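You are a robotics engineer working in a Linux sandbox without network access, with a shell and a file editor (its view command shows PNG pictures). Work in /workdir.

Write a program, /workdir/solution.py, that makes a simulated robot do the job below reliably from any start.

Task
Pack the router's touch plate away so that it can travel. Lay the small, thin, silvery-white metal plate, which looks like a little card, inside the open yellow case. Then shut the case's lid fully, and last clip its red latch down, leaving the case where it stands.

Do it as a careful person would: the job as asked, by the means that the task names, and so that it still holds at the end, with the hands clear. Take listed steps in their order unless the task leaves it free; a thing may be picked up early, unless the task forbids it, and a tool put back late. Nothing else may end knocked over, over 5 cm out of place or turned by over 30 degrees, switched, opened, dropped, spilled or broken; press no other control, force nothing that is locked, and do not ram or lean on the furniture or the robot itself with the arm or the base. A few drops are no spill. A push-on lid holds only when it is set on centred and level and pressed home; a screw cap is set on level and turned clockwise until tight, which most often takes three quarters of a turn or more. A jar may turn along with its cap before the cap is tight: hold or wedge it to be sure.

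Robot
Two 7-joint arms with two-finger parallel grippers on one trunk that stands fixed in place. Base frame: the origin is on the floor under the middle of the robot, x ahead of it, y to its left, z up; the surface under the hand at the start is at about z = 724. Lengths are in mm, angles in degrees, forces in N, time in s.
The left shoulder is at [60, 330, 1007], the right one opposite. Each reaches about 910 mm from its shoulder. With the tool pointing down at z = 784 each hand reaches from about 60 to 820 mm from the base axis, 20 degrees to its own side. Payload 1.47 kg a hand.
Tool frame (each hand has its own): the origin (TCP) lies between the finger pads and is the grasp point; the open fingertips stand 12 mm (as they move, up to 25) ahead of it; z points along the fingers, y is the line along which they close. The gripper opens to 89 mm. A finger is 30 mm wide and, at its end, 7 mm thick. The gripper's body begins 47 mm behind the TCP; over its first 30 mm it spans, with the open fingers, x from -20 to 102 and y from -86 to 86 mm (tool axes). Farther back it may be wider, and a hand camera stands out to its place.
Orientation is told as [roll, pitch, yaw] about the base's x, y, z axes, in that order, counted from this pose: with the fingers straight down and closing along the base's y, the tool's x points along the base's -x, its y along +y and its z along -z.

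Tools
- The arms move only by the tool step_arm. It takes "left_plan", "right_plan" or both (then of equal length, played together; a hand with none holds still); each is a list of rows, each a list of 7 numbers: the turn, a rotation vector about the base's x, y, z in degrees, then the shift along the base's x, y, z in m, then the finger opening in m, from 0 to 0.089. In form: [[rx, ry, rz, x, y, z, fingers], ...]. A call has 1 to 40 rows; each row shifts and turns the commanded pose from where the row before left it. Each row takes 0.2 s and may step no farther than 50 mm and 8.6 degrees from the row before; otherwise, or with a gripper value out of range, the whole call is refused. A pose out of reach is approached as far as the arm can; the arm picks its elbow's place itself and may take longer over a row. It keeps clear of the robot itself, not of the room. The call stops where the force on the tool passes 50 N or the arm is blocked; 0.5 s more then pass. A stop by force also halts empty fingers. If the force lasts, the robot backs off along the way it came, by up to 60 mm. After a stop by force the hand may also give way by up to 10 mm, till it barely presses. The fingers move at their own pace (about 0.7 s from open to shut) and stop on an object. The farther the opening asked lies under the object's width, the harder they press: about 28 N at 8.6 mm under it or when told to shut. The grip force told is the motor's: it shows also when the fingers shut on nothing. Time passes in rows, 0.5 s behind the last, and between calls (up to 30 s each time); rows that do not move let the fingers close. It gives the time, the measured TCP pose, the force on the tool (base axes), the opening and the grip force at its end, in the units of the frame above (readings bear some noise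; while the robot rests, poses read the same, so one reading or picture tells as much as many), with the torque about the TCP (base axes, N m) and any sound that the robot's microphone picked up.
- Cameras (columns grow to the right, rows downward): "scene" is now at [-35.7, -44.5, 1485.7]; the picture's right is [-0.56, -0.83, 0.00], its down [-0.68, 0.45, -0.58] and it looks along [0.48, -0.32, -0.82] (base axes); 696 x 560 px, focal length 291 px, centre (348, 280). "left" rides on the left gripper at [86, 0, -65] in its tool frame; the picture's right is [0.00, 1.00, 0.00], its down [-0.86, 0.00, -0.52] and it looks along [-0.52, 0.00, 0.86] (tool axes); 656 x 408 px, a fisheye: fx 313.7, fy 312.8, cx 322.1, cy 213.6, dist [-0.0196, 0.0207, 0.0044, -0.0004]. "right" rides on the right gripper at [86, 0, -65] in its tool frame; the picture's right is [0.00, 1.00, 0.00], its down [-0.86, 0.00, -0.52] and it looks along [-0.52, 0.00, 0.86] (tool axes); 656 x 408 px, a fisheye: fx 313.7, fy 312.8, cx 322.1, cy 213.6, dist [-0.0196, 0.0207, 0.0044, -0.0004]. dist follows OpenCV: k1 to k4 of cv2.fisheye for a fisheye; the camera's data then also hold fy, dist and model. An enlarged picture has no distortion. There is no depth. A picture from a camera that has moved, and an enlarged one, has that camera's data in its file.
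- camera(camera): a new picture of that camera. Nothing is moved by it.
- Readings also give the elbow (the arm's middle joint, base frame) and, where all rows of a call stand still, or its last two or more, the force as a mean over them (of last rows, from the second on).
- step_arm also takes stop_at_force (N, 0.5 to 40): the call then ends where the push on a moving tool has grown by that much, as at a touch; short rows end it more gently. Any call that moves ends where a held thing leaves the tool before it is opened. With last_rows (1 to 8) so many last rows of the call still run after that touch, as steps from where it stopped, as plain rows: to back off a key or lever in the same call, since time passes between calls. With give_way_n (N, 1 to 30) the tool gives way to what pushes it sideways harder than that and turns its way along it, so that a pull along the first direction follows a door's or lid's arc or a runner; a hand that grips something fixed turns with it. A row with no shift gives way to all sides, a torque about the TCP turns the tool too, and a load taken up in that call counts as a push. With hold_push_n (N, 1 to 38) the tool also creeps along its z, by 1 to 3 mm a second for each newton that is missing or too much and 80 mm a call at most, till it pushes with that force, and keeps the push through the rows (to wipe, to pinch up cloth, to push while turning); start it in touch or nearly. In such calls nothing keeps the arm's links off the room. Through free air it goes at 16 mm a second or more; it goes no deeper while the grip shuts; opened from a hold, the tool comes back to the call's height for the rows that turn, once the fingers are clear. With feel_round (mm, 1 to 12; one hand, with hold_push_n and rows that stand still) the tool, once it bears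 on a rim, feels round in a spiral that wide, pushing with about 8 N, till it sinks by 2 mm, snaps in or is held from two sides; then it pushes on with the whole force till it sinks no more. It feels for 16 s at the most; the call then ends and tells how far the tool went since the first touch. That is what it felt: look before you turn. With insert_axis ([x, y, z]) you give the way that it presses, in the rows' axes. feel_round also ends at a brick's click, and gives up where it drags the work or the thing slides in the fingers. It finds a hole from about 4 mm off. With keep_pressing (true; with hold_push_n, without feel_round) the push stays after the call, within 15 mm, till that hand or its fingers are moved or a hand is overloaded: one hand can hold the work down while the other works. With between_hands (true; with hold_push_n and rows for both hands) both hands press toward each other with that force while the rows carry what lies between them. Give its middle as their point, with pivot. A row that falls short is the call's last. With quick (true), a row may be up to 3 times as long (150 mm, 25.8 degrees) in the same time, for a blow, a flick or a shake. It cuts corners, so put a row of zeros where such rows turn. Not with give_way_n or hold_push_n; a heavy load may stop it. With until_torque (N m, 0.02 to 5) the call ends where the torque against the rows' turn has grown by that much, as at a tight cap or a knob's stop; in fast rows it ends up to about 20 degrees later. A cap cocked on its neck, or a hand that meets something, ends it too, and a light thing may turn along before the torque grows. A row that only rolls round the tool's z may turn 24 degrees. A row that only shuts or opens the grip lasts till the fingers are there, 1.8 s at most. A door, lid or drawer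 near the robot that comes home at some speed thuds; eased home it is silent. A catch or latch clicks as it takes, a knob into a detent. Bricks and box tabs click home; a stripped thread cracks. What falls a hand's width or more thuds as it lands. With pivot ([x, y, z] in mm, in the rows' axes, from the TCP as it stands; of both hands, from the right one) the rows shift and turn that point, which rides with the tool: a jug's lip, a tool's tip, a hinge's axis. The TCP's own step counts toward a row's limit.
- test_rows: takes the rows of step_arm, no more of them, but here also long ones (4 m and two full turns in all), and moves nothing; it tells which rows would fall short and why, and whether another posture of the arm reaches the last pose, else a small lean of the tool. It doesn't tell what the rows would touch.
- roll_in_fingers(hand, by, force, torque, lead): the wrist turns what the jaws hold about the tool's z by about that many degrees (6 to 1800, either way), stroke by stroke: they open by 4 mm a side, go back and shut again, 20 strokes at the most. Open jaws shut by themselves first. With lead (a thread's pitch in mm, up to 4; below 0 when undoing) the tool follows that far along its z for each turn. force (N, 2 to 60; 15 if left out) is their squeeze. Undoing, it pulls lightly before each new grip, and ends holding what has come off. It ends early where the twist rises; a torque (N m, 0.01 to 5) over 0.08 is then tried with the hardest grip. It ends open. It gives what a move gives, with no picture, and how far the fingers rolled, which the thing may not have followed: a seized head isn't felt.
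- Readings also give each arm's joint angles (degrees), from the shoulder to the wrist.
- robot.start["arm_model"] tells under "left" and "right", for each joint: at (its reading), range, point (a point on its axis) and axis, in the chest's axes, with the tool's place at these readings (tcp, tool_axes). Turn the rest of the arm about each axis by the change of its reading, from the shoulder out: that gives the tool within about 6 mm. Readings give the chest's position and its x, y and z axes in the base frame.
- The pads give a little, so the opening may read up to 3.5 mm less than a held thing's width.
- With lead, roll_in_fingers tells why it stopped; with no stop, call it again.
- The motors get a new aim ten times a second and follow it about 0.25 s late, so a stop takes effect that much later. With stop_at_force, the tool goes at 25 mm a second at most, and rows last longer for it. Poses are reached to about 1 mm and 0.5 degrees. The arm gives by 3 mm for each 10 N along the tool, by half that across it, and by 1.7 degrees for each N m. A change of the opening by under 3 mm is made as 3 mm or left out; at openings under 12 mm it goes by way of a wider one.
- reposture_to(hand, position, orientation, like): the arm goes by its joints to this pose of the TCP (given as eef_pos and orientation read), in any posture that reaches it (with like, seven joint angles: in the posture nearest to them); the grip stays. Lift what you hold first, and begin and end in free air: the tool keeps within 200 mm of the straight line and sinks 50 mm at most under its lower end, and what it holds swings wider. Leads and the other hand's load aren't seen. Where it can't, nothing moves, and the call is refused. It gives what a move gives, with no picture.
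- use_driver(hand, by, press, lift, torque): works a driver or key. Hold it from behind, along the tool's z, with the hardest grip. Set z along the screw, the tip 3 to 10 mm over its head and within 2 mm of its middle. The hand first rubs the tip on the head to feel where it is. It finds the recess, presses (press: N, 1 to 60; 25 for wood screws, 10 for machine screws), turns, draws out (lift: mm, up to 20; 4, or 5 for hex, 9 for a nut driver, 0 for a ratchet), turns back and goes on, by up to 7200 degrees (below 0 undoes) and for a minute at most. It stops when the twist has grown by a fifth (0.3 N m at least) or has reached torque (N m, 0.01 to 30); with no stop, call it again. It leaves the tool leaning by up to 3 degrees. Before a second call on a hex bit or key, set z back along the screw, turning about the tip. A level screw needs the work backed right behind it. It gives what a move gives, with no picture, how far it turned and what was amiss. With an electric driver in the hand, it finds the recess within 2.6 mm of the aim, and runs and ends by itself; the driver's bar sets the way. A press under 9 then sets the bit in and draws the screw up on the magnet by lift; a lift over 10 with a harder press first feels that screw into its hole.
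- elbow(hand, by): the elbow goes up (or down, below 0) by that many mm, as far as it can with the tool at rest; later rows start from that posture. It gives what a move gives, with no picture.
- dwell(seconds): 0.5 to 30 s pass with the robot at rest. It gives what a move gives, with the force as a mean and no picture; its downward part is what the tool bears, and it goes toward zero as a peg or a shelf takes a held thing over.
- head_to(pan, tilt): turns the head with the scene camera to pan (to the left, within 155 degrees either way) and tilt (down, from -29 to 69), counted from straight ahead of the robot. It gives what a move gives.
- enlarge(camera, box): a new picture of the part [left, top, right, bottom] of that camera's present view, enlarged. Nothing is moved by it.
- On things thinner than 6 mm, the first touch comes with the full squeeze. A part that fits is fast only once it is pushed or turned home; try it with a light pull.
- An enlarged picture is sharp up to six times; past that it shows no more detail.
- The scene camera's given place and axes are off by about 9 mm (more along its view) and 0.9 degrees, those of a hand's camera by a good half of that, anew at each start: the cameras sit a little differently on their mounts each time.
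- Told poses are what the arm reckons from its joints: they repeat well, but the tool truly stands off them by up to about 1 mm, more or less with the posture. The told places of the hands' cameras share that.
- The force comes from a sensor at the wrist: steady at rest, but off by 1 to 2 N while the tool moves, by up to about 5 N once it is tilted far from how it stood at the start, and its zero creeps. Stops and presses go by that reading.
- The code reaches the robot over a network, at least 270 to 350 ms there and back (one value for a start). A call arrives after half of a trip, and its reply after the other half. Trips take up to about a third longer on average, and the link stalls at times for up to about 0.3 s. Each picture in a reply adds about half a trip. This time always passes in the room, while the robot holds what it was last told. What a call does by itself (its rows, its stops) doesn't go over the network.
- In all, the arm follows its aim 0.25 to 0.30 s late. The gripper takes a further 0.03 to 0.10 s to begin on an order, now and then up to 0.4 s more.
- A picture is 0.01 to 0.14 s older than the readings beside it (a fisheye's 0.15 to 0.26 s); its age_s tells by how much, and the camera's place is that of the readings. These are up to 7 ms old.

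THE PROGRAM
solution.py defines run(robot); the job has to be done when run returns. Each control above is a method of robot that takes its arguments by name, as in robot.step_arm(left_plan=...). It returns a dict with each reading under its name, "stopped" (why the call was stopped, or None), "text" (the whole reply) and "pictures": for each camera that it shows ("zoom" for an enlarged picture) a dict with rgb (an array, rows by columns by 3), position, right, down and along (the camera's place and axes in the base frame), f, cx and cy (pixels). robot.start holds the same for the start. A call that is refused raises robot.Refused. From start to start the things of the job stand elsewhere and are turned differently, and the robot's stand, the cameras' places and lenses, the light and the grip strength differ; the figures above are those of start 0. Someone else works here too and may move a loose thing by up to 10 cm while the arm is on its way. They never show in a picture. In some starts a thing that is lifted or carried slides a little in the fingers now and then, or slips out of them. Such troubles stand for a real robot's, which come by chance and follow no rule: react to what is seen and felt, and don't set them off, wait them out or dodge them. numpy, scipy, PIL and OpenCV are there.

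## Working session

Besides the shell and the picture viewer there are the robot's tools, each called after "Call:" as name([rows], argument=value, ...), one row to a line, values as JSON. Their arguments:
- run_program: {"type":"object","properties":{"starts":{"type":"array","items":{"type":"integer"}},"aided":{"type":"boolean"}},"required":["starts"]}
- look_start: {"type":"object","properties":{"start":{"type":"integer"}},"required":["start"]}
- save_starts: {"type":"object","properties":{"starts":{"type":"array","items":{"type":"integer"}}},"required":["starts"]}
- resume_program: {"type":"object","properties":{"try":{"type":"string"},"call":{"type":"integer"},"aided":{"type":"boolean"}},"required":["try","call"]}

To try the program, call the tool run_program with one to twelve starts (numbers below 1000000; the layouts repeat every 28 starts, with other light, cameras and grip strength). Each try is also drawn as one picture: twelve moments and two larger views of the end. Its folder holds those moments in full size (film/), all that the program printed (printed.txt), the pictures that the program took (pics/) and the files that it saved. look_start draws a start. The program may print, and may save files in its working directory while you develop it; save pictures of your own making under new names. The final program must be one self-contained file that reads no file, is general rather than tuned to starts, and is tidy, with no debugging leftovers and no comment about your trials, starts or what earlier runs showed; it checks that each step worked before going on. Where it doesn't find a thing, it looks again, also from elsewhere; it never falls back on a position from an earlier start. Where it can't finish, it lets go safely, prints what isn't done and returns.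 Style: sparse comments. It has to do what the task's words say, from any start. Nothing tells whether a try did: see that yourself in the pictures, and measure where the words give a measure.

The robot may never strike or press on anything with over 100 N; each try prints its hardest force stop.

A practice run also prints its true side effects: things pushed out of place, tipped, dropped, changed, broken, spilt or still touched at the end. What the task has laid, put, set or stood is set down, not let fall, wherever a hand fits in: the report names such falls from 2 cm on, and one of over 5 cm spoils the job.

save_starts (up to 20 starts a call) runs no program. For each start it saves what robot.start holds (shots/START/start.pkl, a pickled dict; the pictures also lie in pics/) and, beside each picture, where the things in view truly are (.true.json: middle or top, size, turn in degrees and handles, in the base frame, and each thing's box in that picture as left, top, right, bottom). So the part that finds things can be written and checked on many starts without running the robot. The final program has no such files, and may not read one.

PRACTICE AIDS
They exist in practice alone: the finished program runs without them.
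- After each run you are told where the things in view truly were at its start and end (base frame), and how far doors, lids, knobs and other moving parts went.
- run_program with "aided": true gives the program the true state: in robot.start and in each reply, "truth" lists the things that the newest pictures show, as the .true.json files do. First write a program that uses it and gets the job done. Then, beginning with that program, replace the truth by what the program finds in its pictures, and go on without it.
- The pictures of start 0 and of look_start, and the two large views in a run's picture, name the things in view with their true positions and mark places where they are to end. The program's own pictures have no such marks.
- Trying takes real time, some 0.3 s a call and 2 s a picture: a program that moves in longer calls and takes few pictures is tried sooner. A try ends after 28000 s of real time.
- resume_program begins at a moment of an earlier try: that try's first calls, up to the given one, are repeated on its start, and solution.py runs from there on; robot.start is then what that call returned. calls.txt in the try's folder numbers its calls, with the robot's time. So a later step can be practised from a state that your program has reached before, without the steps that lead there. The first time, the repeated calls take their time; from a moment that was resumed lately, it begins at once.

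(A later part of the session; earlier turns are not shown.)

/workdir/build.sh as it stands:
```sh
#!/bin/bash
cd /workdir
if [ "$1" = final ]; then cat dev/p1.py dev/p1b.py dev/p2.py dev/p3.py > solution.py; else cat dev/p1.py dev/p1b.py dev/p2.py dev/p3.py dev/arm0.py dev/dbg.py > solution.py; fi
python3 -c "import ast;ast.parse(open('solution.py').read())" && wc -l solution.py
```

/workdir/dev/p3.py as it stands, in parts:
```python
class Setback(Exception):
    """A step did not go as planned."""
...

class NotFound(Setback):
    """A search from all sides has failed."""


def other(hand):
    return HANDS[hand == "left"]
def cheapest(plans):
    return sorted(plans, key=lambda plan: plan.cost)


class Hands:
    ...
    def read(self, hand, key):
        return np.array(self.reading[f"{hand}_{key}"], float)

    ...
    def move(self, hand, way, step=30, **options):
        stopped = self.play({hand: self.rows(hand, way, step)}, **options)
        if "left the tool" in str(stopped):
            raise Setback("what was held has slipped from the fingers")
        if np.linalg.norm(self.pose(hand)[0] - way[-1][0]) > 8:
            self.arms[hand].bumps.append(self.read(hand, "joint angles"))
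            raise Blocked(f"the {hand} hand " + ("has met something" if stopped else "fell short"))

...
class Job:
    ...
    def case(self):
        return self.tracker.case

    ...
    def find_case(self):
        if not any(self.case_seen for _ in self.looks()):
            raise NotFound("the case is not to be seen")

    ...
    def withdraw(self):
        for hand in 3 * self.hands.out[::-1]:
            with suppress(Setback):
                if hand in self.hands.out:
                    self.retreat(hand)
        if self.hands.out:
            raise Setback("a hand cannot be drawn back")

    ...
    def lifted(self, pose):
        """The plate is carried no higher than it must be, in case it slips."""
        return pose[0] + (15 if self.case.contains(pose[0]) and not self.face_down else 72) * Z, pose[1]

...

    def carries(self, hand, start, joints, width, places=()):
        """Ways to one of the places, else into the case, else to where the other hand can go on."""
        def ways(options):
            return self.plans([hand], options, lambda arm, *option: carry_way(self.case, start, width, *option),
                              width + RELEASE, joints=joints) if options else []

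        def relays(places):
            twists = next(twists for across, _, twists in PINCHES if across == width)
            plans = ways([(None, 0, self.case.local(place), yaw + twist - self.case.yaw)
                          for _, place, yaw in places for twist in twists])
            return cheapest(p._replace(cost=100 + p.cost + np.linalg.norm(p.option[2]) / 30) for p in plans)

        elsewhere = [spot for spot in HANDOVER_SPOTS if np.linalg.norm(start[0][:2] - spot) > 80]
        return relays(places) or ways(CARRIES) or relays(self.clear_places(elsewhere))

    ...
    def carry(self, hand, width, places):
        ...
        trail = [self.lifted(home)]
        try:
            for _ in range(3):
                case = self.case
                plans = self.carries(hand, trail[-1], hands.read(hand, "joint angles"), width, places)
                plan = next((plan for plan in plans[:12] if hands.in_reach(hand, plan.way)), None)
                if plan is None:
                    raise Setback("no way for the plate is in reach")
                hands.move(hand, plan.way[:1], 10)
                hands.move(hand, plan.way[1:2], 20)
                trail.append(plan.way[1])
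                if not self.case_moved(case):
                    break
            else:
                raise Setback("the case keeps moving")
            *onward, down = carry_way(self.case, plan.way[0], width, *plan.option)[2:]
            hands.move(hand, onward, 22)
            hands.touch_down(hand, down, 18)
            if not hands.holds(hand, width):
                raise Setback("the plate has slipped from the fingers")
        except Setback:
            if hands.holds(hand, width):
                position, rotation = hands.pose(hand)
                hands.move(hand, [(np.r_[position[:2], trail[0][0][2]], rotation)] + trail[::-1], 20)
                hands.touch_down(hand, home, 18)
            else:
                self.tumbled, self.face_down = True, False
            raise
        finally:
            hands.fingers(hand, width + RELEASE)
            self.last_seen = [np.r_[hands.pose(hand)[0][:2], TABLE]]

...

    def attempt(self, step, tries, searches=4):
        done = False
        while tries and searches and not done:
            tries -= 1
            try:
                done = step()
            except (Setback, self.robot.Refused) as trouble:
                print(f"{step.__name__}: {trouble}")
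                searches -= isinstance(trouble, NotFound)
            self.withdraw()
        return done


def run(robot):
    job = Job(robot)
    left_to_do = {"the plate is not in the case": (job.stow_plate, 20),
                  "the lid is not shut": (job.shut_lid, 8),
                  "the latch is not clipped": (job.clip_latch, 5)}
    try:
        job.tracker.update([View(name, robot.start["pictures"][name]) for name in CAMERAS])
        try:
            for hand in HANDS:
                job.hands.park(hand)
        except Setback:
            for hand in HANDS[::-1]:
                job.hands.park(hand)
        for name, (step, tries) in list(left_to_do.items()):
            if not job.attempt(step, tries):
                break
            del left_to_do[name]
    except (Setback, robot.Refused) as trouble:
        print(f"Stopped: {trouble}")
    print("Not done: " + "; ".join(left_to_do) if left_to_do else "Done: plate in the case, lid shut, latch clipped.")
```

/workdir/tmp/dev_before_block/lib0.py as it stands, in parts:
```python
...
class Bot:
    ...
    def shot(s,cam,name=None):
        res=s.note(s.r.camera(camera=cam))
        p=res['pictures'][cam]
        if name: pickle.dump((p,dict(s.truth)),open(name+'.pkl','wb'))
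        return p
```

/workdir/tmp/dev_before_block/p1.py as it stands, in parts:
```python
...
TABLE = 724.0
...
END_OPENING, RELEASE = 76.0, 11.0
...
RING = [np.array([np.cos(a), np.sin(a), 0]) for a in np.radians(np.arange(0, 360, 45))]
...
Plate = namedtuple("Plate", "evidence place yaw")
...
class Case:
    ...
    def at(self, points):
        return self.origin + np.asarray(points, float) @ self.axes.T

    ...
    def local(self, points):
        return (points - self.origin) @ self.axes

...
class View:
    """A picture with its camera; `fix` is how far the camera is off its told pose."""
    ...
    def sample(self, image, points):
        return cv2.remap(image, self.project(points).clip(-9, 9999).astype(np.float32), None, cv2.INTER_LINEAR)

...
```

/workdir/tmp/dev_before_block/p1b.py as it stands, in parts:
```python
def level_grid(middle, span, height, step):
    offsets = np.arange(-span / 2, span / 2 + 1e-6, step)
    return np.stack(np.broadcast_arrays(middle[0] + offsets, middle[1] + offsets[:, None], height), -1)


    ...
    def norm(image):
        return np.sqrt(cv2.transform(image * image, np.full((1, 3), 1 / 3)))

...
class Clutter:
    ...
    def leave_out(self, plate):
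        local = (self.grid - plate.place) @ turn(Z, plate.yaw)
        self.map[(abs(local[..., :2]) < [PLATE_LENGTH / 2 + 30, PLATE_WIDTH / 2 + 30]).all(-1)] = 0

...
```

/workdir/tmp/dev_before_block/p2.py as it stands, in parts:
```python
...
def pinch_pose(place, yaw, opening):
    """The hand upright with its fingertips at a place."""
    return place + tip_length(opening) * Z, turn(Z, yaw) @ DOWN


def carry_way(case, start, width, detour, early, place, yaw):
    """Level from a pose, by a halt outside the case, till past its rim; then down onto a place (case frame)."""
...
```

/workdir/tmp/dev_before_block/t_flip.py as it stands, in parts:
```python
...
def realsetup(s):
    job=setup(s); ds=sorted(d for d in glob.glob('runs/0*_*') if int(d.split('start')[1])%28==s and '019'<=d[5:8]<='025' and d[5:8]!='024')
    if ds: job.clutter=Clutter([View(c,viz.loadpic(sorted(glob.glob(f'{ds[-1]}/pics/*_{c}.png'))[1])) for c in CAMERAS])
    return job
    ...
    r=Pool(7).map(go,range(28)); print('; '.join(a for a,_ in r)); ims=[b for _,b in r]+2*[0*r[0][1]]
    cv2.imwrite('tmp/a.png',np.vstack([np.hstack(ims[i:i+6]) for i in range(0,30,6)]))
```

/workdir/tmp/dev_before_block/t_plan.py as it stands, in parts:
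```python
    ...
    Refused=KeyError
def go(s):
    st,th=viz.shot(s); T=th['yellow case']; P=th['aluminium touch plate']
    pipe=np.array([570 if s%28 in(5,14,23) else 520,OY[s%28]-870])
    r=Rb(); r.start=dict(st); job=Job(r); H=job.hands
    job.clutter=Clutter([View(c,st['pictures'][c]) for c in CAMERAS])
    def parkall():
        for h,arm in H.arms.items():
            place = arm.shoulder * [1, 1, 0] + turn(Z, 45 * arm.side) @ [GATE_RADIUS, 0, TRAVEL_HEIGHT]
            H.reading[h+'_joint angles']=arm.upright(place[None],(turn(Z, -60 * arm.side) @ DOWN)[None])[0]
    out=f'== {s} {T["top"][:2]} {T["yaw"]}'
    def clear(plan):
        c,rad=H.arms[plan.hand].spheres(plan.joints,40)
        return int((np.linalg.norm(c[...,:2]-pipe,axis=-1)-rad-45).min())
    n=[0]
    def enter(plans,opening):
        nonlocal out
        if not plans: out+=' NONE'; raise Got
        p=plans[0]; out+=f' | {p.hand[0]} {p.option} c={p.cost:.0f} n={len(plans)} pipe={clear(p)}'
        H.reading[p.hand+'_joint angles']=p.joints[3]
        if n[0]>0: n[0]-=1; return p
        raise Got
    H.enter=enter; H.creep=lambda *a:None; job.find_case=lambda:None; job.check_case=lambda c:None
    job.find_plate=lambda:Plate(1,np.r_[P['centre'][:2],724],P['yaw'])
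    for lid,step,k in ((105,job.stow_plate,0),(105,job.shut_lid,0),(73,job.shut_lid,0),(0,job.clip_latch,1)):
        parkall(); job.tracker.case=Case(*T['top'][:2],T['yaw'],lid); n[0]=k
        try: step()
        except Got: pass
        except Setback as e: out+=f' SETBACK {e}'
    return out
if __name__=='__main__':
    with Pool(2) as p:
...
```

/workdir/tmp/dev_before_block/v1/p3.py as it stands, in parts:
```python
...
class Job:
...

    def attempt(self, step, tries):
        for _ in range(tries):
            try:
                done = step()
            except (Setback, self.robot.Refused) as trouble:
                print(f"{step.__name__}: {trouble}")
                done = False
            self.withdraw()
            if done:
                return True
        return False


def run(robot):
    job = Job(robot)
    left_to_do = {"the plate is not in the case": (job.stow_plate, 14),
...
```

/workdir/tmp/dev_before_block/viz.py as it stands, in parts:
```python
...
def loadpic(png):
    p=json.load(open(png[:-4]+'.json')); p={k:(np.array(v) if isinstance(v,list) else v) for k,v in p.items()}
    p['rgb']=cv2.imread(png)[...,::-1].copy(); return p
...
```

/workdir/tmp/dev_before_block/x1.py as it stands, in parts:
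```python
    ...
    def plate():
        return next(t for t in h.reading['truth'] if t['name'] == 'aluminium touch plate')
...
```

Call:
resume_program(try="030_start77", call=31, aided=true)

```text
start 77: the program ran to its end; ended at 5173 s after 1831 calls; force stops 1, the hardest at 58 N; side effects: touch plate tipped; picture: runs/031_start77/film.png
truly, at the start (base frame, mm): aluminium touch plate middle [390.0, 217.0, 725.0], turned 138.0 degrees; yellow case top [468.0, -24.0, 728.0], turned -27.0 degrees; tool case lid middle [354.0, 35.0, 853.0], turned to 105.0 degrees (shut 0.0, open 105.0); red case latch middle [348.0, 38.0, 956.0], turned to 80.0 degrees (shut 0.0, open 80.0); orange-ringed surfacing router bit middle [495.0, 210.0, 755.0], turned 180.0 degrees; green-ringed dovetail router bit middle [495.0, 240.0, 757.0], turned 180.0 degrees; blue-ringed ball router bit middle [495.0, 270.0, 760.0], turned 180.0 degrees; stick battery middle [565.0, 215.0, 770.0], turned -90.0 degrees; yellow-ringed vee router bit middle [495.0, 300.0, 759.0], turned 180.0 degrees
truly, at the end (base frame, mm): aluminium touch plate middle [551.0, 116.0, 771.0], turned 19.0 degrees; tool case lid middle [352.0, 33.0, 853.0], turned to 105.0 degrees (shut 0.0, open 105.0); red case latch middle [346.0, 36.0, 956.0], turned to 80.0 degrees (shut 0.0, open 80.0); blast gate middle [447.0, -660.0, 1152.0], slid to 0.0 (shut 0.0, open 68.0); extractor switch middle [288.0, -545.0, 665.0], slid to -0.0 (shut 0.0, open 30.0); Reset button middle [520.0, 472.0, 782.0], slid to -0.0 (shut 0.0, open 3.0); Probe button middle [520.0, 508.0, 782.0], slid to -0.0 (shut 0.0, open 3.0); Z minus button middle [520.0, 550.0, 782.0], slid to -0.0 (shut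 0.0, open 3.0); program dial middle [536.0, 424.0, 788.0], turned to 0.0 degrees (shut 0.0, open 180.0); Y minus button middle [520.0, 615.0, 782.0], slid to -0.0 (shut 0.0, open 3.0); Hold button middle [548.0, 472.0, 782.0], slid to -0.0 (shut 0.0, open 3.0); Park button middle [548.0, 508.0, 782.0], slid to -0.0 (shut 0.0, open 3.0); red-ringed straight router bit middle [495.0, 330.0, 761.0], turned 180.0 degrees
truly, parts that move: tool case lid turns from 0 (shut) to 105 (open) degrees: 105 at the start, 105 to 105 on the way, 105 at the end; red case latch turns from 0 (shut) to 80 (open) degrees: 80 at the start, 80 to 80 on the way, 80 at the end; Reset button slides from 0 (shut) to 3 (open) mm: -0 at the start, -0 to -0 on the way, -0 at the end; Probe button slides from 0 (shut) to 3 (open) mm: -0 at the start, -0 to -0 on the way, -0 at the end; Z minus button slides from 0 (shut) to 3 (open) mm: -0 at the start, -0 to -0 on the way, -0 at the end; program dial turns from 0 (shut) to 180 (open) degrees: 0 at the start, 0 to 0 on the way, 0 at the end; Y minus button slides from 0 (shut) to 3 (open) mm: -0 at the start, -0 to -0 on the way, -0 at the end; Hold button slides from 0 (shut) to 3 (open) mm: -0 at the start, -0 to -0 on the way, -0 at the end
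4] w=0.0 J=[43, 38, -1, 81, 1, 61, -128]   
 TOOK right ((-16, -11, 3.0), 330) J [43, 38, 0, 81, 0, 61, -128]
 LOOK True [468.6 -24.5 332.6 105.1 724.2] sd [0.2 0.3 0.1 0.3] err [ 0.6 -0.5 -0.4  0.1] 2.9s
 PLATES [(0.14, [562.6, 80.9], 12), (0.11, [534.3, 141.6], 20), (0.1, [663.3, 204.6], 92)] ([551.0, 116.0, 771.0], 19.0, 180)
stow_plate: the plate is not where it was seen
   t=5161 step r p=[527.6, 99.0, 931.3] F=[0.7, -1.3, -0.1] w=0.0 J=[43, 35, 0, 75, 0, 70, -128]   
   t=5166 step r p=[194.1, -154.2, 1073.9] F=[0.5, -1.4, -0.1] w=0.0 J=[51, -51, 1, 139, 1, 92, -119]   | case [467.0, -24.0, 728.0] -27.0 tilt 0 lid 105.0 latch 80.0 plate [551.0, 116.0, 771.0] 19.0 180
   t=5171 repo r p=[215.9, -485.9, 1073.7] F=[0.5, -1.4, -0.1] w=0.0 J=[-45, -51, 0, 139, 0, 92, 75]   
   t=5173 step r p=[215.6, -485.7, 1074.0] F=[0.6, -1.4, -0.1] w=88.7 J=[-45, -51, 0, 139, 0, 92, 75]   
Not done: the plate is not in the case; the lid is not shut; the latch is not clipped
real 10461 cpu 1977
.                                                                                                                                                                                                                                                                                                                                                                                                                                                                                                                                                                                                                                                                                                                                                                                                                                                                                                                                                                                                                                                                                                                                                                                                                                                                                                                                                                                                                                                          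                                                                                                  .
```

```bash
cd /workdir; grep -v -E '^ (LOOK)' runs/031_start77/printed.txt | sed 's/| case.*plate/| plate/; s/ J=\[[^]]*\]//; s/np.float64//g' | grep -v -E ' repo |z=1074|107[345]\.[0-9]\] F' | cut -c1-190 | sed -n 1,75p; echo ....; grep -E "^stow_plate|^ TOOK" runs/031_start77/printed.txt | cut -c1-70 | sed 's/ J .*//' | tr '\n' ';'
```

```text
 PLATES [(0.27, [449.0, 142.0], 104), (0.14, [517.0, 192.0], 76), (0.08, [685.0, 514.0], 176)] ([447.0, 137.0, 725.0], 103.0, 0)
 PLATES [(0.54, [449.0, 135.5], 104), (0.14, [517.0, 192.0], 76), (0.08, [501.0, 164.0], 0)] ([447.0, 137.0, 725.0], 103.0, 0)
 PLANS 2 [(43.2, 'l', (25.0, 44, 180)), (48.9, 'l', (25.0, 44, 0))]
   t=151 step l p=[449.7, 135.3, 856.6] F=[0.1, -0.3, -0.3] w=44.5   
 TOOK left (25.0, 44, 180) J [27, 3, 0, 134, 0, 44, 131]
 PLATES [(0.47, [448.9, 135.5], 104), (0.15, [560.4, 110.1], 8), (0.15, [392.0, 26.0], 84)] ([447.0, 137.0, 725.0], 103.0, 0)
   t=160 step l p=[448.4, 135.5, 792.7] F=[-0.7, 0.3, 3.0] w=44.5   
 PLATES [(0.16, [568.9, 72.5], 0), (0.12, [391.9, 26.0], 84), (0.1, [570.8, 93.5], 183)] ([447.0, 137.0, 725.0], 103.0, 0)
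   t=166 step l p=[449.6, 136.1, 792.4] F=[-0.8, -0.3, 2.2] w=44.5 STOP stopped in row the force on the tool changed by as much as w  
stow_plate: the left hand has met something
   t=168 step l p=[447.7, 135.7, 861.9] F=[0.2, 0.1, -0.1] w=44.5   
 PLATES [(0.25, [449.0, 136.0], 108), (0.14, [517.0, 184.0], 80), (0.12, [685.0, 510.0], 176)] ([447.0, 137.0, 725.0], 103.0, 0)
 PLATES [(0.52, [449.0, 136.0], 105), (0.14, [517.0, 184.0], 80), (0.12, [685.0, 510.0], 176)] ([447.0, 137.0, 725.0], 103.0, 0)
 PLANS 70 [(9.4, 'r', ((16, -11, 3.0), 240)), (11.1, 'r', ((16, -11, 3.0), 270)), (12.4, 'r', ((16, -11, 3.0), 180))]
   t=222 step r p=[454.7, 154.8, 859.7] F=[0.2, 0.2, 0.3] w=0.0   
 TOOK right ((16, -11, 3.0), 240) J [51, 36, 0, 84, 0, 60, -114]
 PLATES [(0.64, [447.4, 134.6], 104), (0.17, [565.7, 77.9], -3), (0.08, [534.5, 142.0], 20)] ([447.0, 137.0, 725.0], 103.0, 0)
   t=231 step r p=[454.5, 152.3, 796.5] F=[0.3, 0.3, 0.5] w=0.0   
 PLATES [(0.46, [447.3, 134.7], 104), (0.18, [558.4, 139.1], 12), (0.17, [564.5, 78.0], 4)] ([447.0, 137.0, 725.0], 103.0, 0)
   t=238 step r p=[453.7, 152.8, 762.2] F=[0.2, 0.4, 0.6] w=0.0   
   t=240 step r p=[454.4, 152.6, 758.3] F=[0.0, 0.3, 0.4] w=0.0   
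   t=242 step r p=[454.6, 153.4, 751.6] F=[0.1, 0.2, 1.3] w=0.0 STOP stopped in row : the force on the tool changed by as much as  
   t=249 step r p=[385.3, 193.5, 751.6] F=[1.1, -0.2, 3.9] w=0.0   | plate [379.0, 177.0, 725.0] 103.0 0
   t=251 step r p=[383.9, 194.0, 819.2] F=[0.3, 0.6, 0.5] w=0.0   | plate [378.0, 178.0, 725.0] 103.0 0
 PLATES [(0.5, [377.0, 177.7], 100), (0.15, [515.0, 184.0], 76), (0.09, [683.0, 510.0], 0)] ([378.0, 178.0, 725.0], 103.0, 0)
 PLANS 1 [(110.1, 'l', (25.0, 44, 180))]
   t=285 step l p=[377.1, 177.5, 856.2] F=[-0.1, -0.7, 0.0] w=43.5   
 TOOK left (25.0, 44, 180) J [26, -12, 0, 150, 0, 42, 126]
 PLATES [(0.71, [377.0, 177.7], 104), (0.19, [515.0, 185.2], 84), (0.09, [500.0, 138.7], 4)] ([378.0, 178.0, 725.0], 103.0, 0)
   t=293 step l p=[377.5, 178.0, 791.0] F=[-0.3, -0.4, 0.0] w=43.5   
 PLATES [(0.2, [515.0, 185.2], 84), (0.18, [377.0, 177.7], 100), (0.1, [497.0, 137.2], 8)] ([378.0, 178.0, 725.0], 103.0, 0)
   t=301 step l p=[376.5, 178.0, 759.4] F=[-0.1, -0.3, 0.3] w=43.5   
   t=302 step l p=[376.7, 177.6, 753.5] F=[-0.3, -0.2, 0.2] w=43.5   
   t=305 step l p=[377.5, 177.4, 747.9] F=[-0.5, -0.5, 0.6] w=43.5 STOP stopped in row the force on the tool changed by as much as w  
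   t=307 step l p=[376.7, 177.7, 749.1] F=[-0.5, 0.1, 3.1] w=25.2   | plate [376.0, 178.0, 726.0] 101.0 0
   t=312 step l p=[376.5, 177.5, 820.5] F=[-0.1, -0.2, -0.2] w=24.8   | plate [376.0, 178.0, 797.0] 102.0 0
   t=317 step l p=[565.2, 113.7, 804.8] F=[0.2, 0.6, -0.8] w=13.6 STOP stopped in row  the force on the tool passed its limit at 58  | plate [552.0, 110.0, 782.0] 11.0 105
   t=318 step l p=[562.8, 116.6, 803.4] F=[-3.7, 3.8, 0.5] w=35.4   | plate [549.0, 117.0, 771.0] 19.0 180
stow_plate: the left hand has met something
   t=320 step l p=[570.1, 110.5, 875.2] F=[-0.1, -0.5, 0.4] w=35.7   
   t=326 step l p=[255.5, 229.3, 1072.7] F=[-0.8, -0.4, 0.4] w=35.7   
 PLATES [(0.14, [515.0, 182.0], 80), (0.11, [685.0, 510.0], 0), (0.1, [683.0, 450.0], 0)] ([549.0, 117.0, 771.0], 19.0, 180)
 PLATES [(0.14, [515.0, 182.0], 80), (0.11, [685.0, 510.0], 0), (0.1, [683.0, 450.0], 0)] ([549.0, 117.0, 771.0], 19.0, 180)
 PLATES [(0.14, [515.0, 182.0], 80), (0.12, [563.2, 76.6], 100), (0.11, [685.0, 510.0], 0)] ([549.0, 117.0, 771.0], 19.0, 180)
 PLATES [(0.2, [567.4, 80.6], 98), (0.14, [515.0, 182.0], 80), (0.13, [549.9, 122.0], 24)] ([549.0, 117.0, 771.0], 19.0, 180)
 PLATES [(0.2, [567.4, 80.6], 98), (0.14, [515.0, 182.0], 80), (0.13, [549.9, 122.0], 24)] ([549.0, 117.0, 771.0], 19.0, 180)
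 PLATES [(0.36, [575.3, 84.4], 99), (0.14, [515.0, 182.0], 80), (0.13, [549.9, 122.0], 24)] ([549.0, 117.0, 771.0], 19.0, 180)
 PLANS 4 [(41.1, 'r', (25.0, 44, 0)), (45.7, 'r', (25.0, 44, 180)), (156.9, 'l', (25.0, 44, 0))]
   t=476 step r p=[575.7, 84.7, 858.7] F=[0.0, -0.5, 1.0] w=43.9   
 TOOK right (25.0, 44, 0) J [39, 44, 0, 71, 0, 65, 120]
 PLATES [(0.12, [686.3, 138.4], 176), (0.12, [567.0, 79.8], 8), (0.1, [561.8, 103.9], 100)] ([549.0, 117.0, 771.0], 19.0, 180)
stow_plate: the plate is not where it was seen
   t=483 step r p=[575.3, 84.2, 927.8] F=[0.1, -0.4, 0.7] w=43.9   
 PLATES [(0.13, [515.0, 182.0], 80), (0.13, [683.0, 508.0], 176), (0.08, [683.0, 450.0], 0)] ([549.0, 117.0, 771.0], 19.0, 180)
 PLATES [(0.13, [515.0, 182.0], 80), (0.13, [683.0, 508.0], 176), (0.08, [683.0, 450.0], 0)] ([549.0, 117.0, 771.0], 19.0, 180)
 PLATES [(0.13, [515.0, 182.0], 80), (0.13, [683.0, 508.0], 176), (0.12, [564.0, 75.2], 100)] ([549.0, 117.0, 771.0], 19.0, 180)
 PLATES [(0.21, [567.9, 79.8], 98), (0.13, [515.0, 182.0], 80), (0.13, [683.0, 508.0], 176)] ([549.0, 117.0, 771.0], 19.0, 180)
 PLATES [(0.21, [567.9, 79.8], 98), (0.13, [515.0, 182.0], 80), (0.13, [683.0, 508.0], 176)] ([549.0, 117.0, 771.0], 19.0, 180)
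 PLATES [(0.36, [575.3, 83.7], 99), (0.13, [515.0, 182.0], 80), (0.13, [683.0, 508.0], 176)] ([549.0, 117.0, 771.0], 19.0, 180)
 PLATES [(0.36, [575.3, 83.7], 99), (0.2, [562.4, 140.2], 20), (0.13, [515.0, 182.0], 80)] ([549.0, 117.0, 771.0], 19.0, 180)
 PLATES [(0.36, [575.3, 83.7], 99), (0.2, [562.4, 140.2], 20), (0.15, [553.2, 122.0], 19)] ([549.0, 117.0, 771.0], 19.0, 180)
 PLATES [(0.39, [575.6, 82.9], 99), (0.2, [562.4, 140.2], 20), (0.15, [553.2, 122.0], 19)] ([549.0, 117.0, 771.0], 19.0, 180)
 PLATES [(0.39, [575.6, 82.9], 99), (0.25, [564.0, 135.7], 20), (0.13, [515.0, 182.0], 80)] ([549.0, 117.0, 771.0], 19.0, 180)
 PLATES [(0.39, [575.6, 82.9], 99), (0.25, [564.0, 135.7], 20), (0.13, [515.0, 182.0], 80)] ([549.0, 117.0, 771.0], 19.0, 180)
 PLATES [(0.51, [585.4, 91.4], 99), (0.41, [566.0, 137.4], 20), (0.24, [569.1, 78.9], 98)] ([549.0, 117.0, 771.0], 19.0, 180)
 PLANS 4 [(47.5, 'r', (25.0, 44, 0)), (48.0, 'r', (25.0, 44, 180)), (168.1, 'l', (25.0, 44, 0))]
   t=754 step r p=[566.3, 136.4, 857.6] F=[0.4, -0.6, 0.6] w=43.5   
 TOOK right (25.0, 44, 0) J [43, 52, 0, 57, 0, 71, -157]
 PLATES [(0.23, [588.5, 84.4], 98), (0.13, [563.6, 81.7], 17), (0.1, [486.5, 144.9], 80)] ([549.0, 117.0, 771.0], 19.0, 180)
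   t=763 step r p=[566.4, 137.8, 811.8] F=[0.2, -0.1, 1.0] w=43.5 STOP stopped in row : the force on the tool changed by as much as  
stow_plate: the right hand has met something
   t=765 step r p=[566.6, 136.9, 881.6] F=[0.4, -0.4, 0.8] w=43.5   
 PLATES [(0.14, [683.0, 508.0], 0), (0.13, [565.7, 81.2], 11), (0.13, [683.0, 448.0], 0)] ([549.0, 117.0, 771.0], 19.0, 180)
   t=795 step l p=[562.8, 117.4, 1072.7] F=[0.2, -0.6, -0.3] w=88.7   
 PLATES [(0.14, [683.0, 508.0], 0), (0.13, [565.7, 81.2], 11), (0.13, [683.0, 448.0], 0)] ([549.0, 117.0, 771.0], 19.0, 180)
....
 TOOK left (25.0, 44, 180);stow_plate: the left hand has met something; TOOK right ((16, -11, 3.0), 240); TOOK left (25.0, 44, 180);stow_plate: the left hand has met something; TOOK right (25.0, 44, 0);stow_plate: the plate is not where it was seen; TOOK right (25.0, 44, 0);stow_plate: the right hand has met something; TOOK right ((-16, -11, 3.0), 300);stow_plate: the plate is not where it was seen; TOOK right (25.0, 44, 0);stow_plate: the right hand has met something; TOOK left ((0, -11, 3.0), 90);stow_plate: the left hand has met something; TOOK right ((-16, 11, 3.0), 120);stow_plate: the right hand has met something; TOOK left ((-16, -11, 3.0), 270);stow_plate: the plate is not where it was seen; TOOK left ((-16, 11, 3.0), 150);stow_plate: the plate is not where it was seen; TOOK left ((-16, -11, 3.0), 270);stow_plate: the left hand has met something; TOOK right ((16, -11, 3.0), 240);stow_plate: the right hand has met something; TOOK left ((-16, 11, 3.0), 150);stow_plate: the left hand has met something; TOOK right ((-16, 11, 3.0), 210);stow_plate: the right hand has met something; TOOK left ((-16, -11, 3.0), 0);stow_plate: the plate is not where it was seen; TOOK left ((-16, 11, 3.0), 0);stow_plate: the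 left hand has met something; TOOK right ((-16, -11, 3.0), 330);stow_plate: the plate is not where it was seen; TOOK right (25.0, 44, 0);stow_plate: the plate is not where it was seen; TOOK right ((-16, -11, 3.0), 330);stow_plate: the plate is not where it was seen;
```

```bash
cd /workdir; sed -n 1,12p dev/t_plan.py | cut -c1-200; cat > dev/t_carry.py <<'E'
import sys,glob
exec(open('/workdir/dev/t_flip.py').read().split("def go(s)")[0])
def go(s):
    job=realsetup(s); t=time.time()
    T=viz.shot(s)[1]['aluminium touch plate']; plate=Plate(1,np.r_[T['centre'][:2],724.],T['yaw']); job.clutter.leave_out(plate)
    ds=sorted(d for d in glob.glob('runs/0*_*') if int(d.split('start')[1])%28==s and '019'<=d[5:8]<='025' and d[5:8]!='024')
    pic=viz.loadpic(sorted(glob.glob(f'{ds[-1]}/pics/*_scene.png'))[1]) if ds else viz.shot(s)[0]['pictures']['scene']
    g=level_grid([450,0],1000,734,2.5)[:, 70:330]
    im=View('scene',pic).sample(pic['rgb'].astype(np.float32),g)[...,::-1].clip(0,255)
    busy=job.clutter.at(g)[...,None]
    im=np.ascontiguousarray((im*(1-0.45*busy)+0.45*busy*np.array([255,0,120])).astype(np.uint8))
    px=lambda q:tuple(((q[:2]-g[0,0,:2])/2.5).astype(int).tolist())
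    picks=job.picks(plate); txt=f'{s}: none'
    if picks:
        p=picks[0]; w=p.option[0]
        c=job.carries(p.hand,job.lifted(pinch_pose(plate.place,plate.yaw+p.option[2],w)),p.joints[2],w)[0]
        pts=[q[0] for q in c.way]
        for a,b in zip(pts,pts[1:]): cv2.line(im,px(a),px(b),(0,160,0) if p.hand=='left' else (0,0,255),2)
        txt=f'{s}: {p.hand[0]} w{w:.0f} {p.cost:.0f}/{c.cost:.0f} len {sum(np.linalg.norm((a-b)[:2]) for a,b in zip(pts,pts[1:])):.0f} z{pts[1][2]-749:.0f}'
    cv2.polylines(im,[np.array([px(job.case.at([x,y,0])) for x,y in ((75,60),(-75,60),(-75,-60),(75,-60))])],True,(0,255,255),1)
    im=np.ascontiguousarray(im.transpose(1,0,2)[::-1,::-1])[:,40:-40].copy(); cv2.putText(im,str(s),(2,16),0,0.6,(0,255,0),2)
    return txt,im
if __name__=='__main__':
    r=Pool(7).map(go,range(28)); print('; '.join(a for a,_ in r)); ims=[b for _,b in r]+2*[0*r[0][1]]
    cv2.imwrite('tmp/a.png',np.vstack([np.hstack(ims[i:i+5]) for i in range(0,30,5)]))
E
time python3 dev/t_carry.py
```

```text
import sys,time,os
os.environ['OMP_NUM_THREADS']='1'; os.environ['OPENBLAS_NUM_THREADS']='1'
sys.path.insert(0,'/workdir/dev')
exec(''.join(open(f'/workdir/dev/{f}.py').read() for f in ('p1','p1b','p2','p3')))
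import viz
from multiprocessing import Pool
np.set_printoptions(suppress=True,precision=0,linewidth=170)
OY=[110,210,160,210,160,160,160,210,210,110,160,210,110,110,160,110,110,210,210,160,210,210,160,410,160,160,210,160]
class Got(Exception): pass
class Rb:
    Refused=KeyError
def go(s):
0: l w25 37/34 len 210 z72; 1: l w25 38/34 len 147 z72; 2: l w25 37/34 len 154 z72; 3: l w25 37/34 len 314 z72; 4: r w25 44/35 len 396 z72; 5: r w25 41/35 len 289 z72; 6: l w25 42/38 len 495 z72; 7: l w25 43/39 len 729 z72; 8: r w25 42/35 len 231 z72; 9: l w25 118/110 len 227 z72; 10: r w25 40/36 len 275 z72; 11: l w25 40/35 len 203 z72; 12: l w25 38/34 len 225 z72; 13: r w25 40/36 len 173 z72; 14: l w25 41/38 len 470 z72; 15: l w25 39/34 len 381 z72; 16: r w25 41/36 len 235 z72; 17: l w25 39/35 len 252 z72; 18: l w25 39/35 len 234 z72; 19: r w25 42/37 len 537 z72; 20: l w25 39/35 len 270 z72; 21: r w25 43/37 len 277 z72; 22: r w25 39/34 len 127 z72; 23: l w25 41/37 len 325 z72; 24: r w25 44/37 len 354 z72; 25: r w25 40/34 len 354 z72; 26: r w25 38/34 len 334 z72; 27: r w60 39/34 len 117 z68
real	2m21.489s
user	4m16.818s
sys	0m15.501s
```

View /workdir/tmp/a.png

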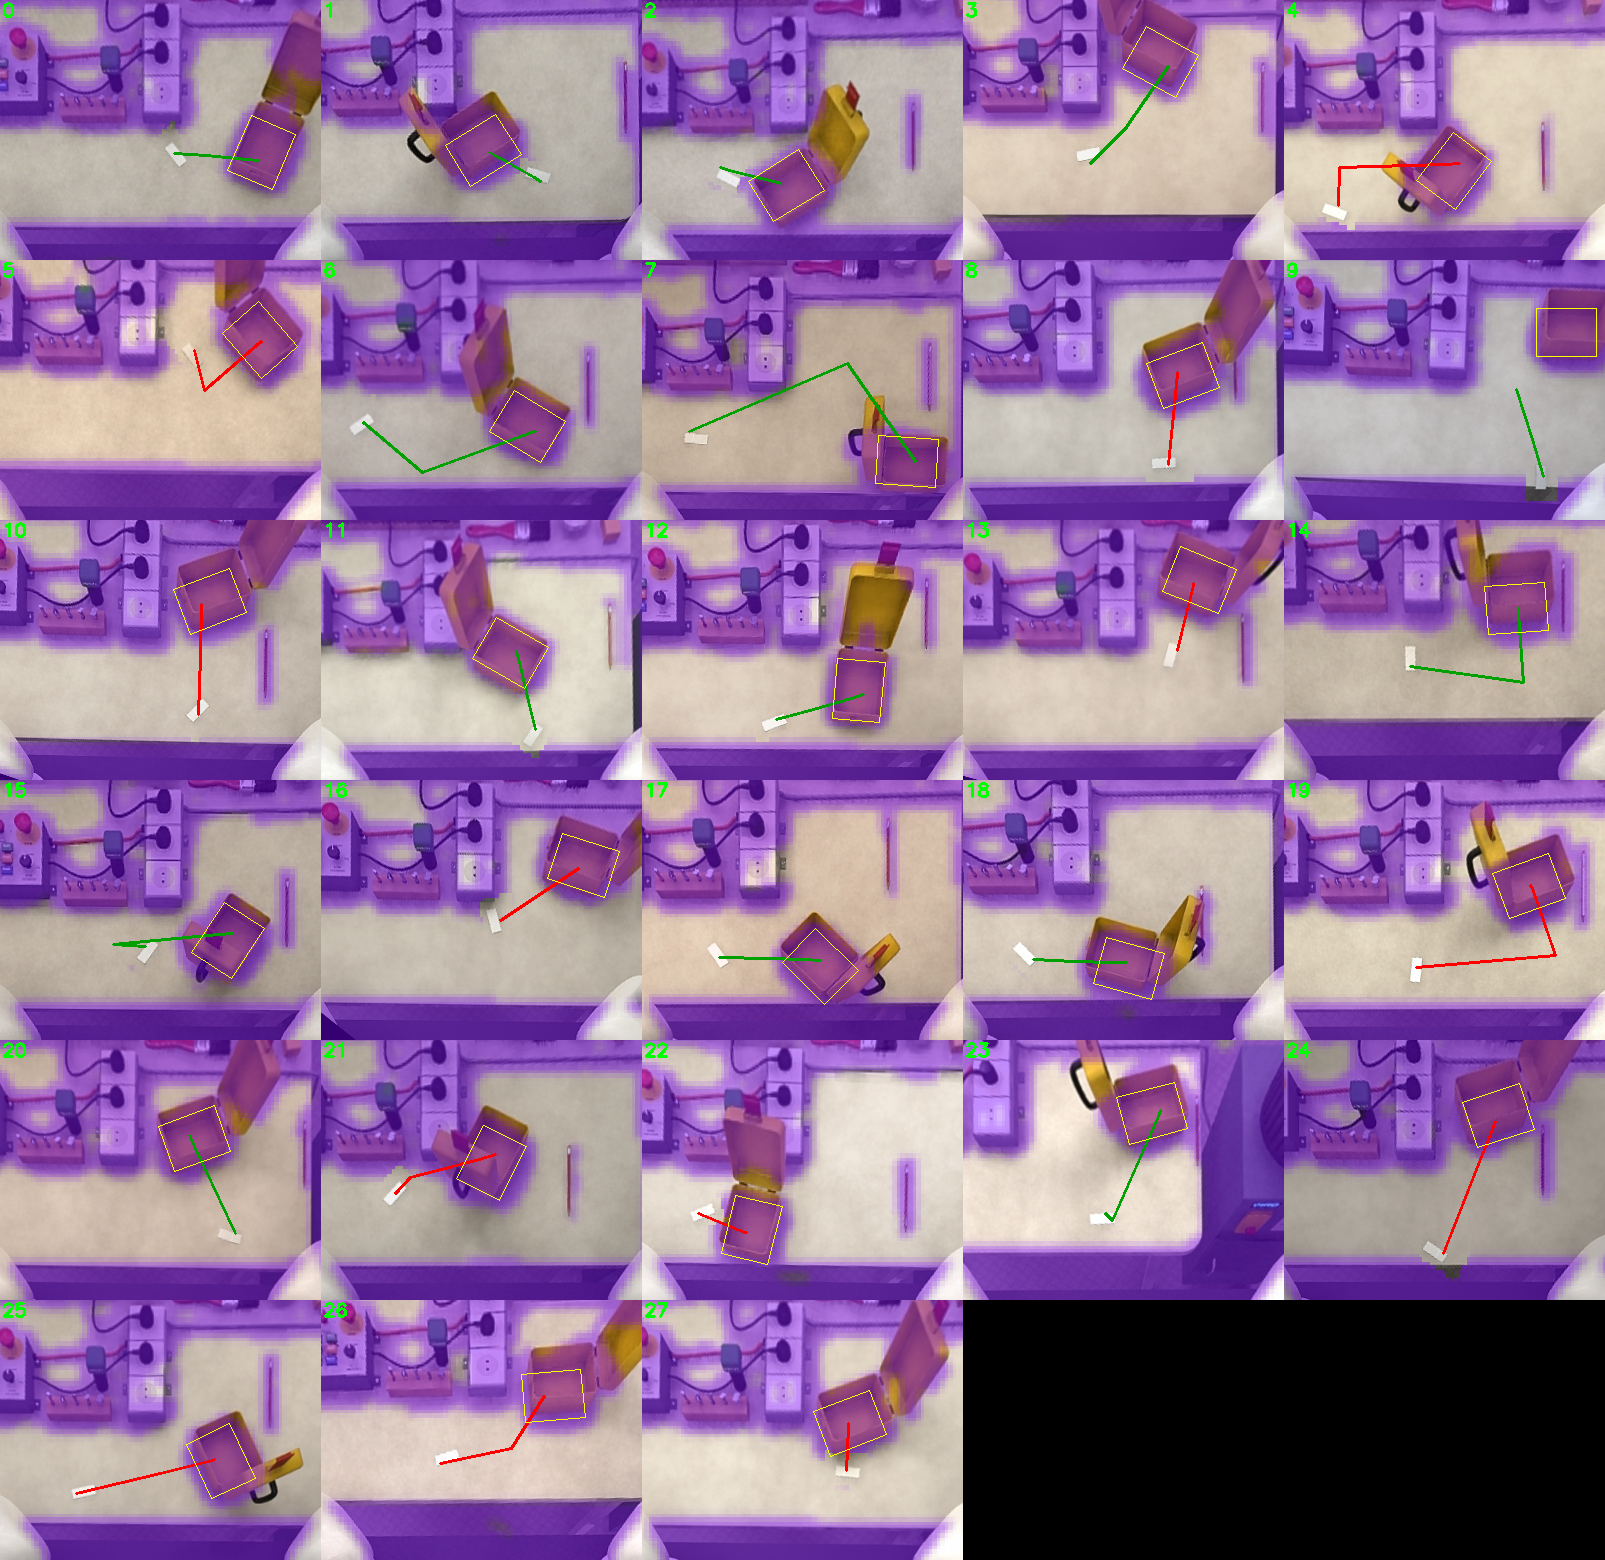

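```bash
cd /workdir; grep -E "^   t=(30[5-9]|31[0-9]|320) " runs/031_start77/printed.txt | cut -c1-300; grep -n -A3 "t=307 " runs/031_start77/printed.txt | grep test; ls runs/031_start77/pics | grep png | sed -n 25,45p | tr '\n' ' '; grep -n -E " 3[012][0-9]\.[0-9] s" runs/031_start77/calls.txt | head -20
python3 - <<'E'
import sys
sys.argv=['x']
exec(open('/workdir/dev/t_flip.py').read().split("def go(s)")[0])
job=realsetup(21); plate=Plate(1,np.array([377,177.7,724.]),102); job.clutter.leave_out(plate)
J=np.array([26,-12,0,150,0,42,126.])
job.hands.arms['left'].bumps.append(np.array([20,11,6,136,-2,32,132.]))
for p in job.picks(plate): print(p.hand,p.option,p.cost)
for c in job.carries('left',job.lifted(pinch_pose(plate.place,plate.yaw+180,25)),J,25)[:4]: print(round(c.cost),c.option,[q[0] for q in c.way],'\n',c.joints)
E
```

```text
   t=305 step l p=[377.5, 177.4, 747.9] F=[-0.5, -0.5, 0.6] w=43.5 J=[20, 7, 6, 153, -2, 20, 129] STOP stopped in row the force on the tool changed by as much as w  
   t=307 step l p=[376.7, 177.7, 749.1] F=[-0.5, 0.1, 3.1] w=25.2 J=[20, 7, 6, 154, -2, 20, 129]   | case [468.0, -24.0, 728.0] -27.0 tilt 0 lid 105.0 latch 80.0 plate [376.0, 178.0, 726.0] 101.0 0
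   t=312 step l p=[376.5, 177.5, 820.5] F=[-0.1, -0.2, -0.2] w=24.8 J=[20, -7, 6, 152, 1, 35, 126]   | case [468.0, -24.0, 728.0] -27.0 tilt 0 lid 105.0 latch 80.0 plate [376.0, 178.0, 797.0] 102.0 0
   t=317 step l p=[565.2, 113.7, 804.8] F=[0.2, 0.6, -0.8] w=13.6 J=[14, 30, 11, 103, -7, 52, 48] STOP stopped in row  the force on the tool passed its limit at 58  | case [468.0, -24.0, 728.0] -27.0 tilt 0 lid 105.0 latch 80.0 plate [552.0, 110.0, 782.0] 11.0 105
   t=318 step l p=[562.8, 116.6, 803.4] F=[-3.7, 3.8, 0.5] w=35.4 J=[14, 30, 11, 104, -7, 52, 48]   | case [468.0, -24.0, 728.0] -27.0 tilt 0 lid 105.0 latch 80.0 plate [549.0, 117.0, 771.0] 19.0 180
   t=320 step l p=[570.1, 110.5, 875.2] F=[-0.1, -0.5, 0.4] w=35.7 J=[14, 25, 11, 98, -6, 62, 47]   
1000_scene.png 1001_left.png 1002_right.png 1008_scene.png 1009_left.png 100_scene.png 1010_right.png 1013_scene.png 1014_left.png 1015_right.png 101_left.png 1021_scene.png 1022_left.png 1023_right.png 1029_scene.png 102_right.png 1030_left.png 1031_right.png 1037_scene.png 1038_left.png 1039_right.png 105:105 300.9 s step_arm
106:106 302.1 s step_arm
107:107 304.6 s step_arm
108:108 307.4 s step_arm
109:109 309.1 s test_rows
110:110 311.6 s step_arm
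111:111 316.9 s step_arm
112:112 318.3 s step_arm
113:113 320.2 s step_arm
114:114 326.2 s step_arm
115:115 328.5 s reposture_to
right (25.0, 44, 180) 45.46602773605561
left (25.0, 44, 180) 108.17851634778447
79 ((np.float64(176.83199964212406), np.float64(173.5526546153656), 0), 1, (22, 0, 4.0), 180) [array([377., 178., 821.]), array([704.,  50., 821.]), array([502., -28., 821.]), array([488., -34., 783.]), array([488., -34., 753.])] 
 [[ 26. -12.   0. 150.   0.  42. 126.]
 [ 23.  59.   1.  51.  -1.  70.  -3.]
 [ 37.  29.   2. 103.  -1.  48.  13.]
 [ 39.  31.   2. 106.  -1.  42.  14.]
 [ 39.  35.   2. 106.  -2.  39.  14.]]
80 ((np.float64(115.54844419260581), np.float64(122.12964584044246), 0), 1, (22, 0, 4.0), 180) [array([377., 178., 821.]), array([626.,  32., 821.]), array([502., -27., 821.]), array([488., -34., 783.]), array([488., -34., 753.])] 
 [[ 26. -12.   0. 150.   0.  42. 126.]
 [ 27.  42.   1.  81.  -1.  57.   1.]
 [ 37.  28.   2. 104.  -1.  48.  13.]
 [ 39.  31.   2. 106.  -1.  42.  14.]
 [ 39.  35.   2. 106.  -2.  39.  14.]]
80 ((np.float64(176.83199964212406), np.float64(173.5526546153656), 0), 0, (22, 0, 4.0), 180) [array([377., 178., 821.]), array([704.,  50., 821.]), array([502., -28., 821.]), array([488., -34., 783.]), array([488., -34., 753.])] 
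 [[ 26. -12.   0. 150.   0.  42. 126.]
 [ 23.  59.  -0.  51.   0.  70. 125.]
 [ 37.  29.   3. 103.  -2.  48.  13.]
 [ 38.  31.   3. 106.  -2.  42.  15.]
 [ 38.  35.   3. 106.  -3.  39.  15.]]
80 ((np.float64(115.54844419260581), np.float64(122.12964584044246), 0), 0, (22, 0, 4.0), 180) [array([377., 178., 821.]), array([626.,  32., 821.]), array([502., -27., 821.]), array([488., -34., 783.]), array([488., -34., 753.])] 
 [[ 26. -12.   0. 150.   0.  42. 126.]
 [ 28.  42.   0.  81.  -0.  57. 130.]
 [ 36.  29.   3. 104.  -2.  48.  13.]
 [ 38.  31.   3. 106.  -2.  43.  15.]
 [ 38.  35.   3. 106.  -3.  39.  15.]]
```

```bash
cd /workdir; python3 - <<'E'
p='dev/p3.py'; s=open(p).read()
def rep(a,b,n=1):
    global s
    assert s.count(a)==n,(s.count(a),a)
    s=s.replace(a,b)
rep('''class NotFound(Setback):
    """A search from all sides has failed."""


''','')
rep('raise NotFound(','raise Setback(',2)
old=s[s.index('    def attempt(self, step, tries'):s.index('def run(robot):')]
rep(old,'''    def attempt(self, step, tries):
        setbacks = 0
        for _ in range(tries):
            try:
                done, setbacks = step(), 0
            except (Setback, self.robot.Refused) as trouble:
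                print(f"{step.__name__}: {trouble}")
                done, setbacks = False, setbacks + 1
            self.withdraw()
            if done or setbacks == 8:
                break
        return done


''')
rep('''    def carries(self, hand, start, joints, width, places=()):
        """Ways to one of the places, else into the case, else to where the other hand can go on."""
        def ways(options):
            return self.plans([hand], options, lambda arm, *option: carry_way(self.case, start, width, *option),
                              width + RELEASE, joints=joints) if options else []
''','''    def exposure(self, way):
        """For how many mm a carried plate passes over other things or off the table."""
        corners = np.array([position for position, _ in way[:3]])
        points = np.linspace(corners[:-1], corners[1:], 40)[..., None, :] + 20 * np.array(RING)
        outside = (abs(self.case.local(points)[..., :2]) > [100, 85]).any(-1)
        return (self.clutter.at(points) * outside).mean((0, 2)) @ np.linalg.norm(np.diff(corners, axis=0), axis=1)

    def carries(self, hand, start, joints, width, places=()):
        """Ways to one of the places, else into the case, else to where the other hand can go on."""
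        def build(arm, *option):
            way, high = carry_way(self.case, start, width, *option), np.r_[start[0][:2], TABLE + 160]
            return way if self.exposure(way) < 70 else carry_way(self.case, (high, start[1]), width, *option)

        def ways(options):
            plans = self.plans([hand], options, build, width + RELEASE, joints=joints) if options else []
            return cheapest(plan._replace(cost=plan.cost + self.exposure(plan.way) / 3) for plan in plans)
''')
rep('''                hands.move(hand, plan.way[:1], 10)
                hands.move(hand, plan.way[1:2], 20)
                trail.append(plan.way[1])
''','''                for pose, step in zip(plan.way, (10, 20)):
                    hands.move(hand, [pose], step)
                    trail.append(pose)
''')
rep('np.r_[position[:2], trail[0][0][2]]','np.r_[position[:2], trail[-1][0][2]]')
open(p,'w').write(s)
s=open('dev/t_carry.py').read()
s=s.replace("z{pts[1][2]-749:.0f}'","z{pts[1][2]-749:.0f} e{job.exposure(c.way):.0f}'")
open('dev/t_carry.py','w').write(s)
E
./build.sh; awk 'length>120 {print FILENAME": "FNR": "length}' dev/p[123]*.py; python3 dev/t_carry.py
```

```text
1243 solution.py
0: l w25 38/34 len 210 z72 e1; 1: r w25 39/35 len 194 z72 e1; 2: l w25 38/34 len 154 z72 e0; 3: l w25 38/34 len 390 z72 e1; 4: r w25 52/43 len 396 z72 e24; 5: r w25 42/35 len 289 z72 e1; 6: r w25 44/39 len 457 z72 e3; 7: l w25 45/42 len 650 z72 e3; 8: r w25 44/37 len 310 z72 e2; 9: l w25 118/110 len 227 z72 e0; 10: r w25 41/37 len 327 z72 e3; 11: l w25 40/35 len 203 z72 e1; 12: l w25 39/34 len 225 z72 e2; 13: r w25 45/42 len 173 z72 e16; 14: l w25 46/42 len 470 z72 e13; 15: r w25 48/44 len 222 z72 e26; 16: r w25 42/37 len 235 z72 e3; 17: l w25 40/37 len 252 z72 e4; 18: l w25 46/41 len 517 z72 e13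; 19: r w25 49/43 len 537 z72 e20; 20: l w25 42/37 len 270 z72 e7; 21: r w25 61/55 len 277 z135 e72; 22: r w25 40/35 len 127 z72 e3; 23: l w25 45/41 len 291 z72 e12; 24: r w25 45/38 len 359 z72 e3; 25: r w25 41/36 len 354 z72 e4; 26: r w25 38/34 len 354 z72 e1; 27: r w60 39/34 len 117 z68 e0
```

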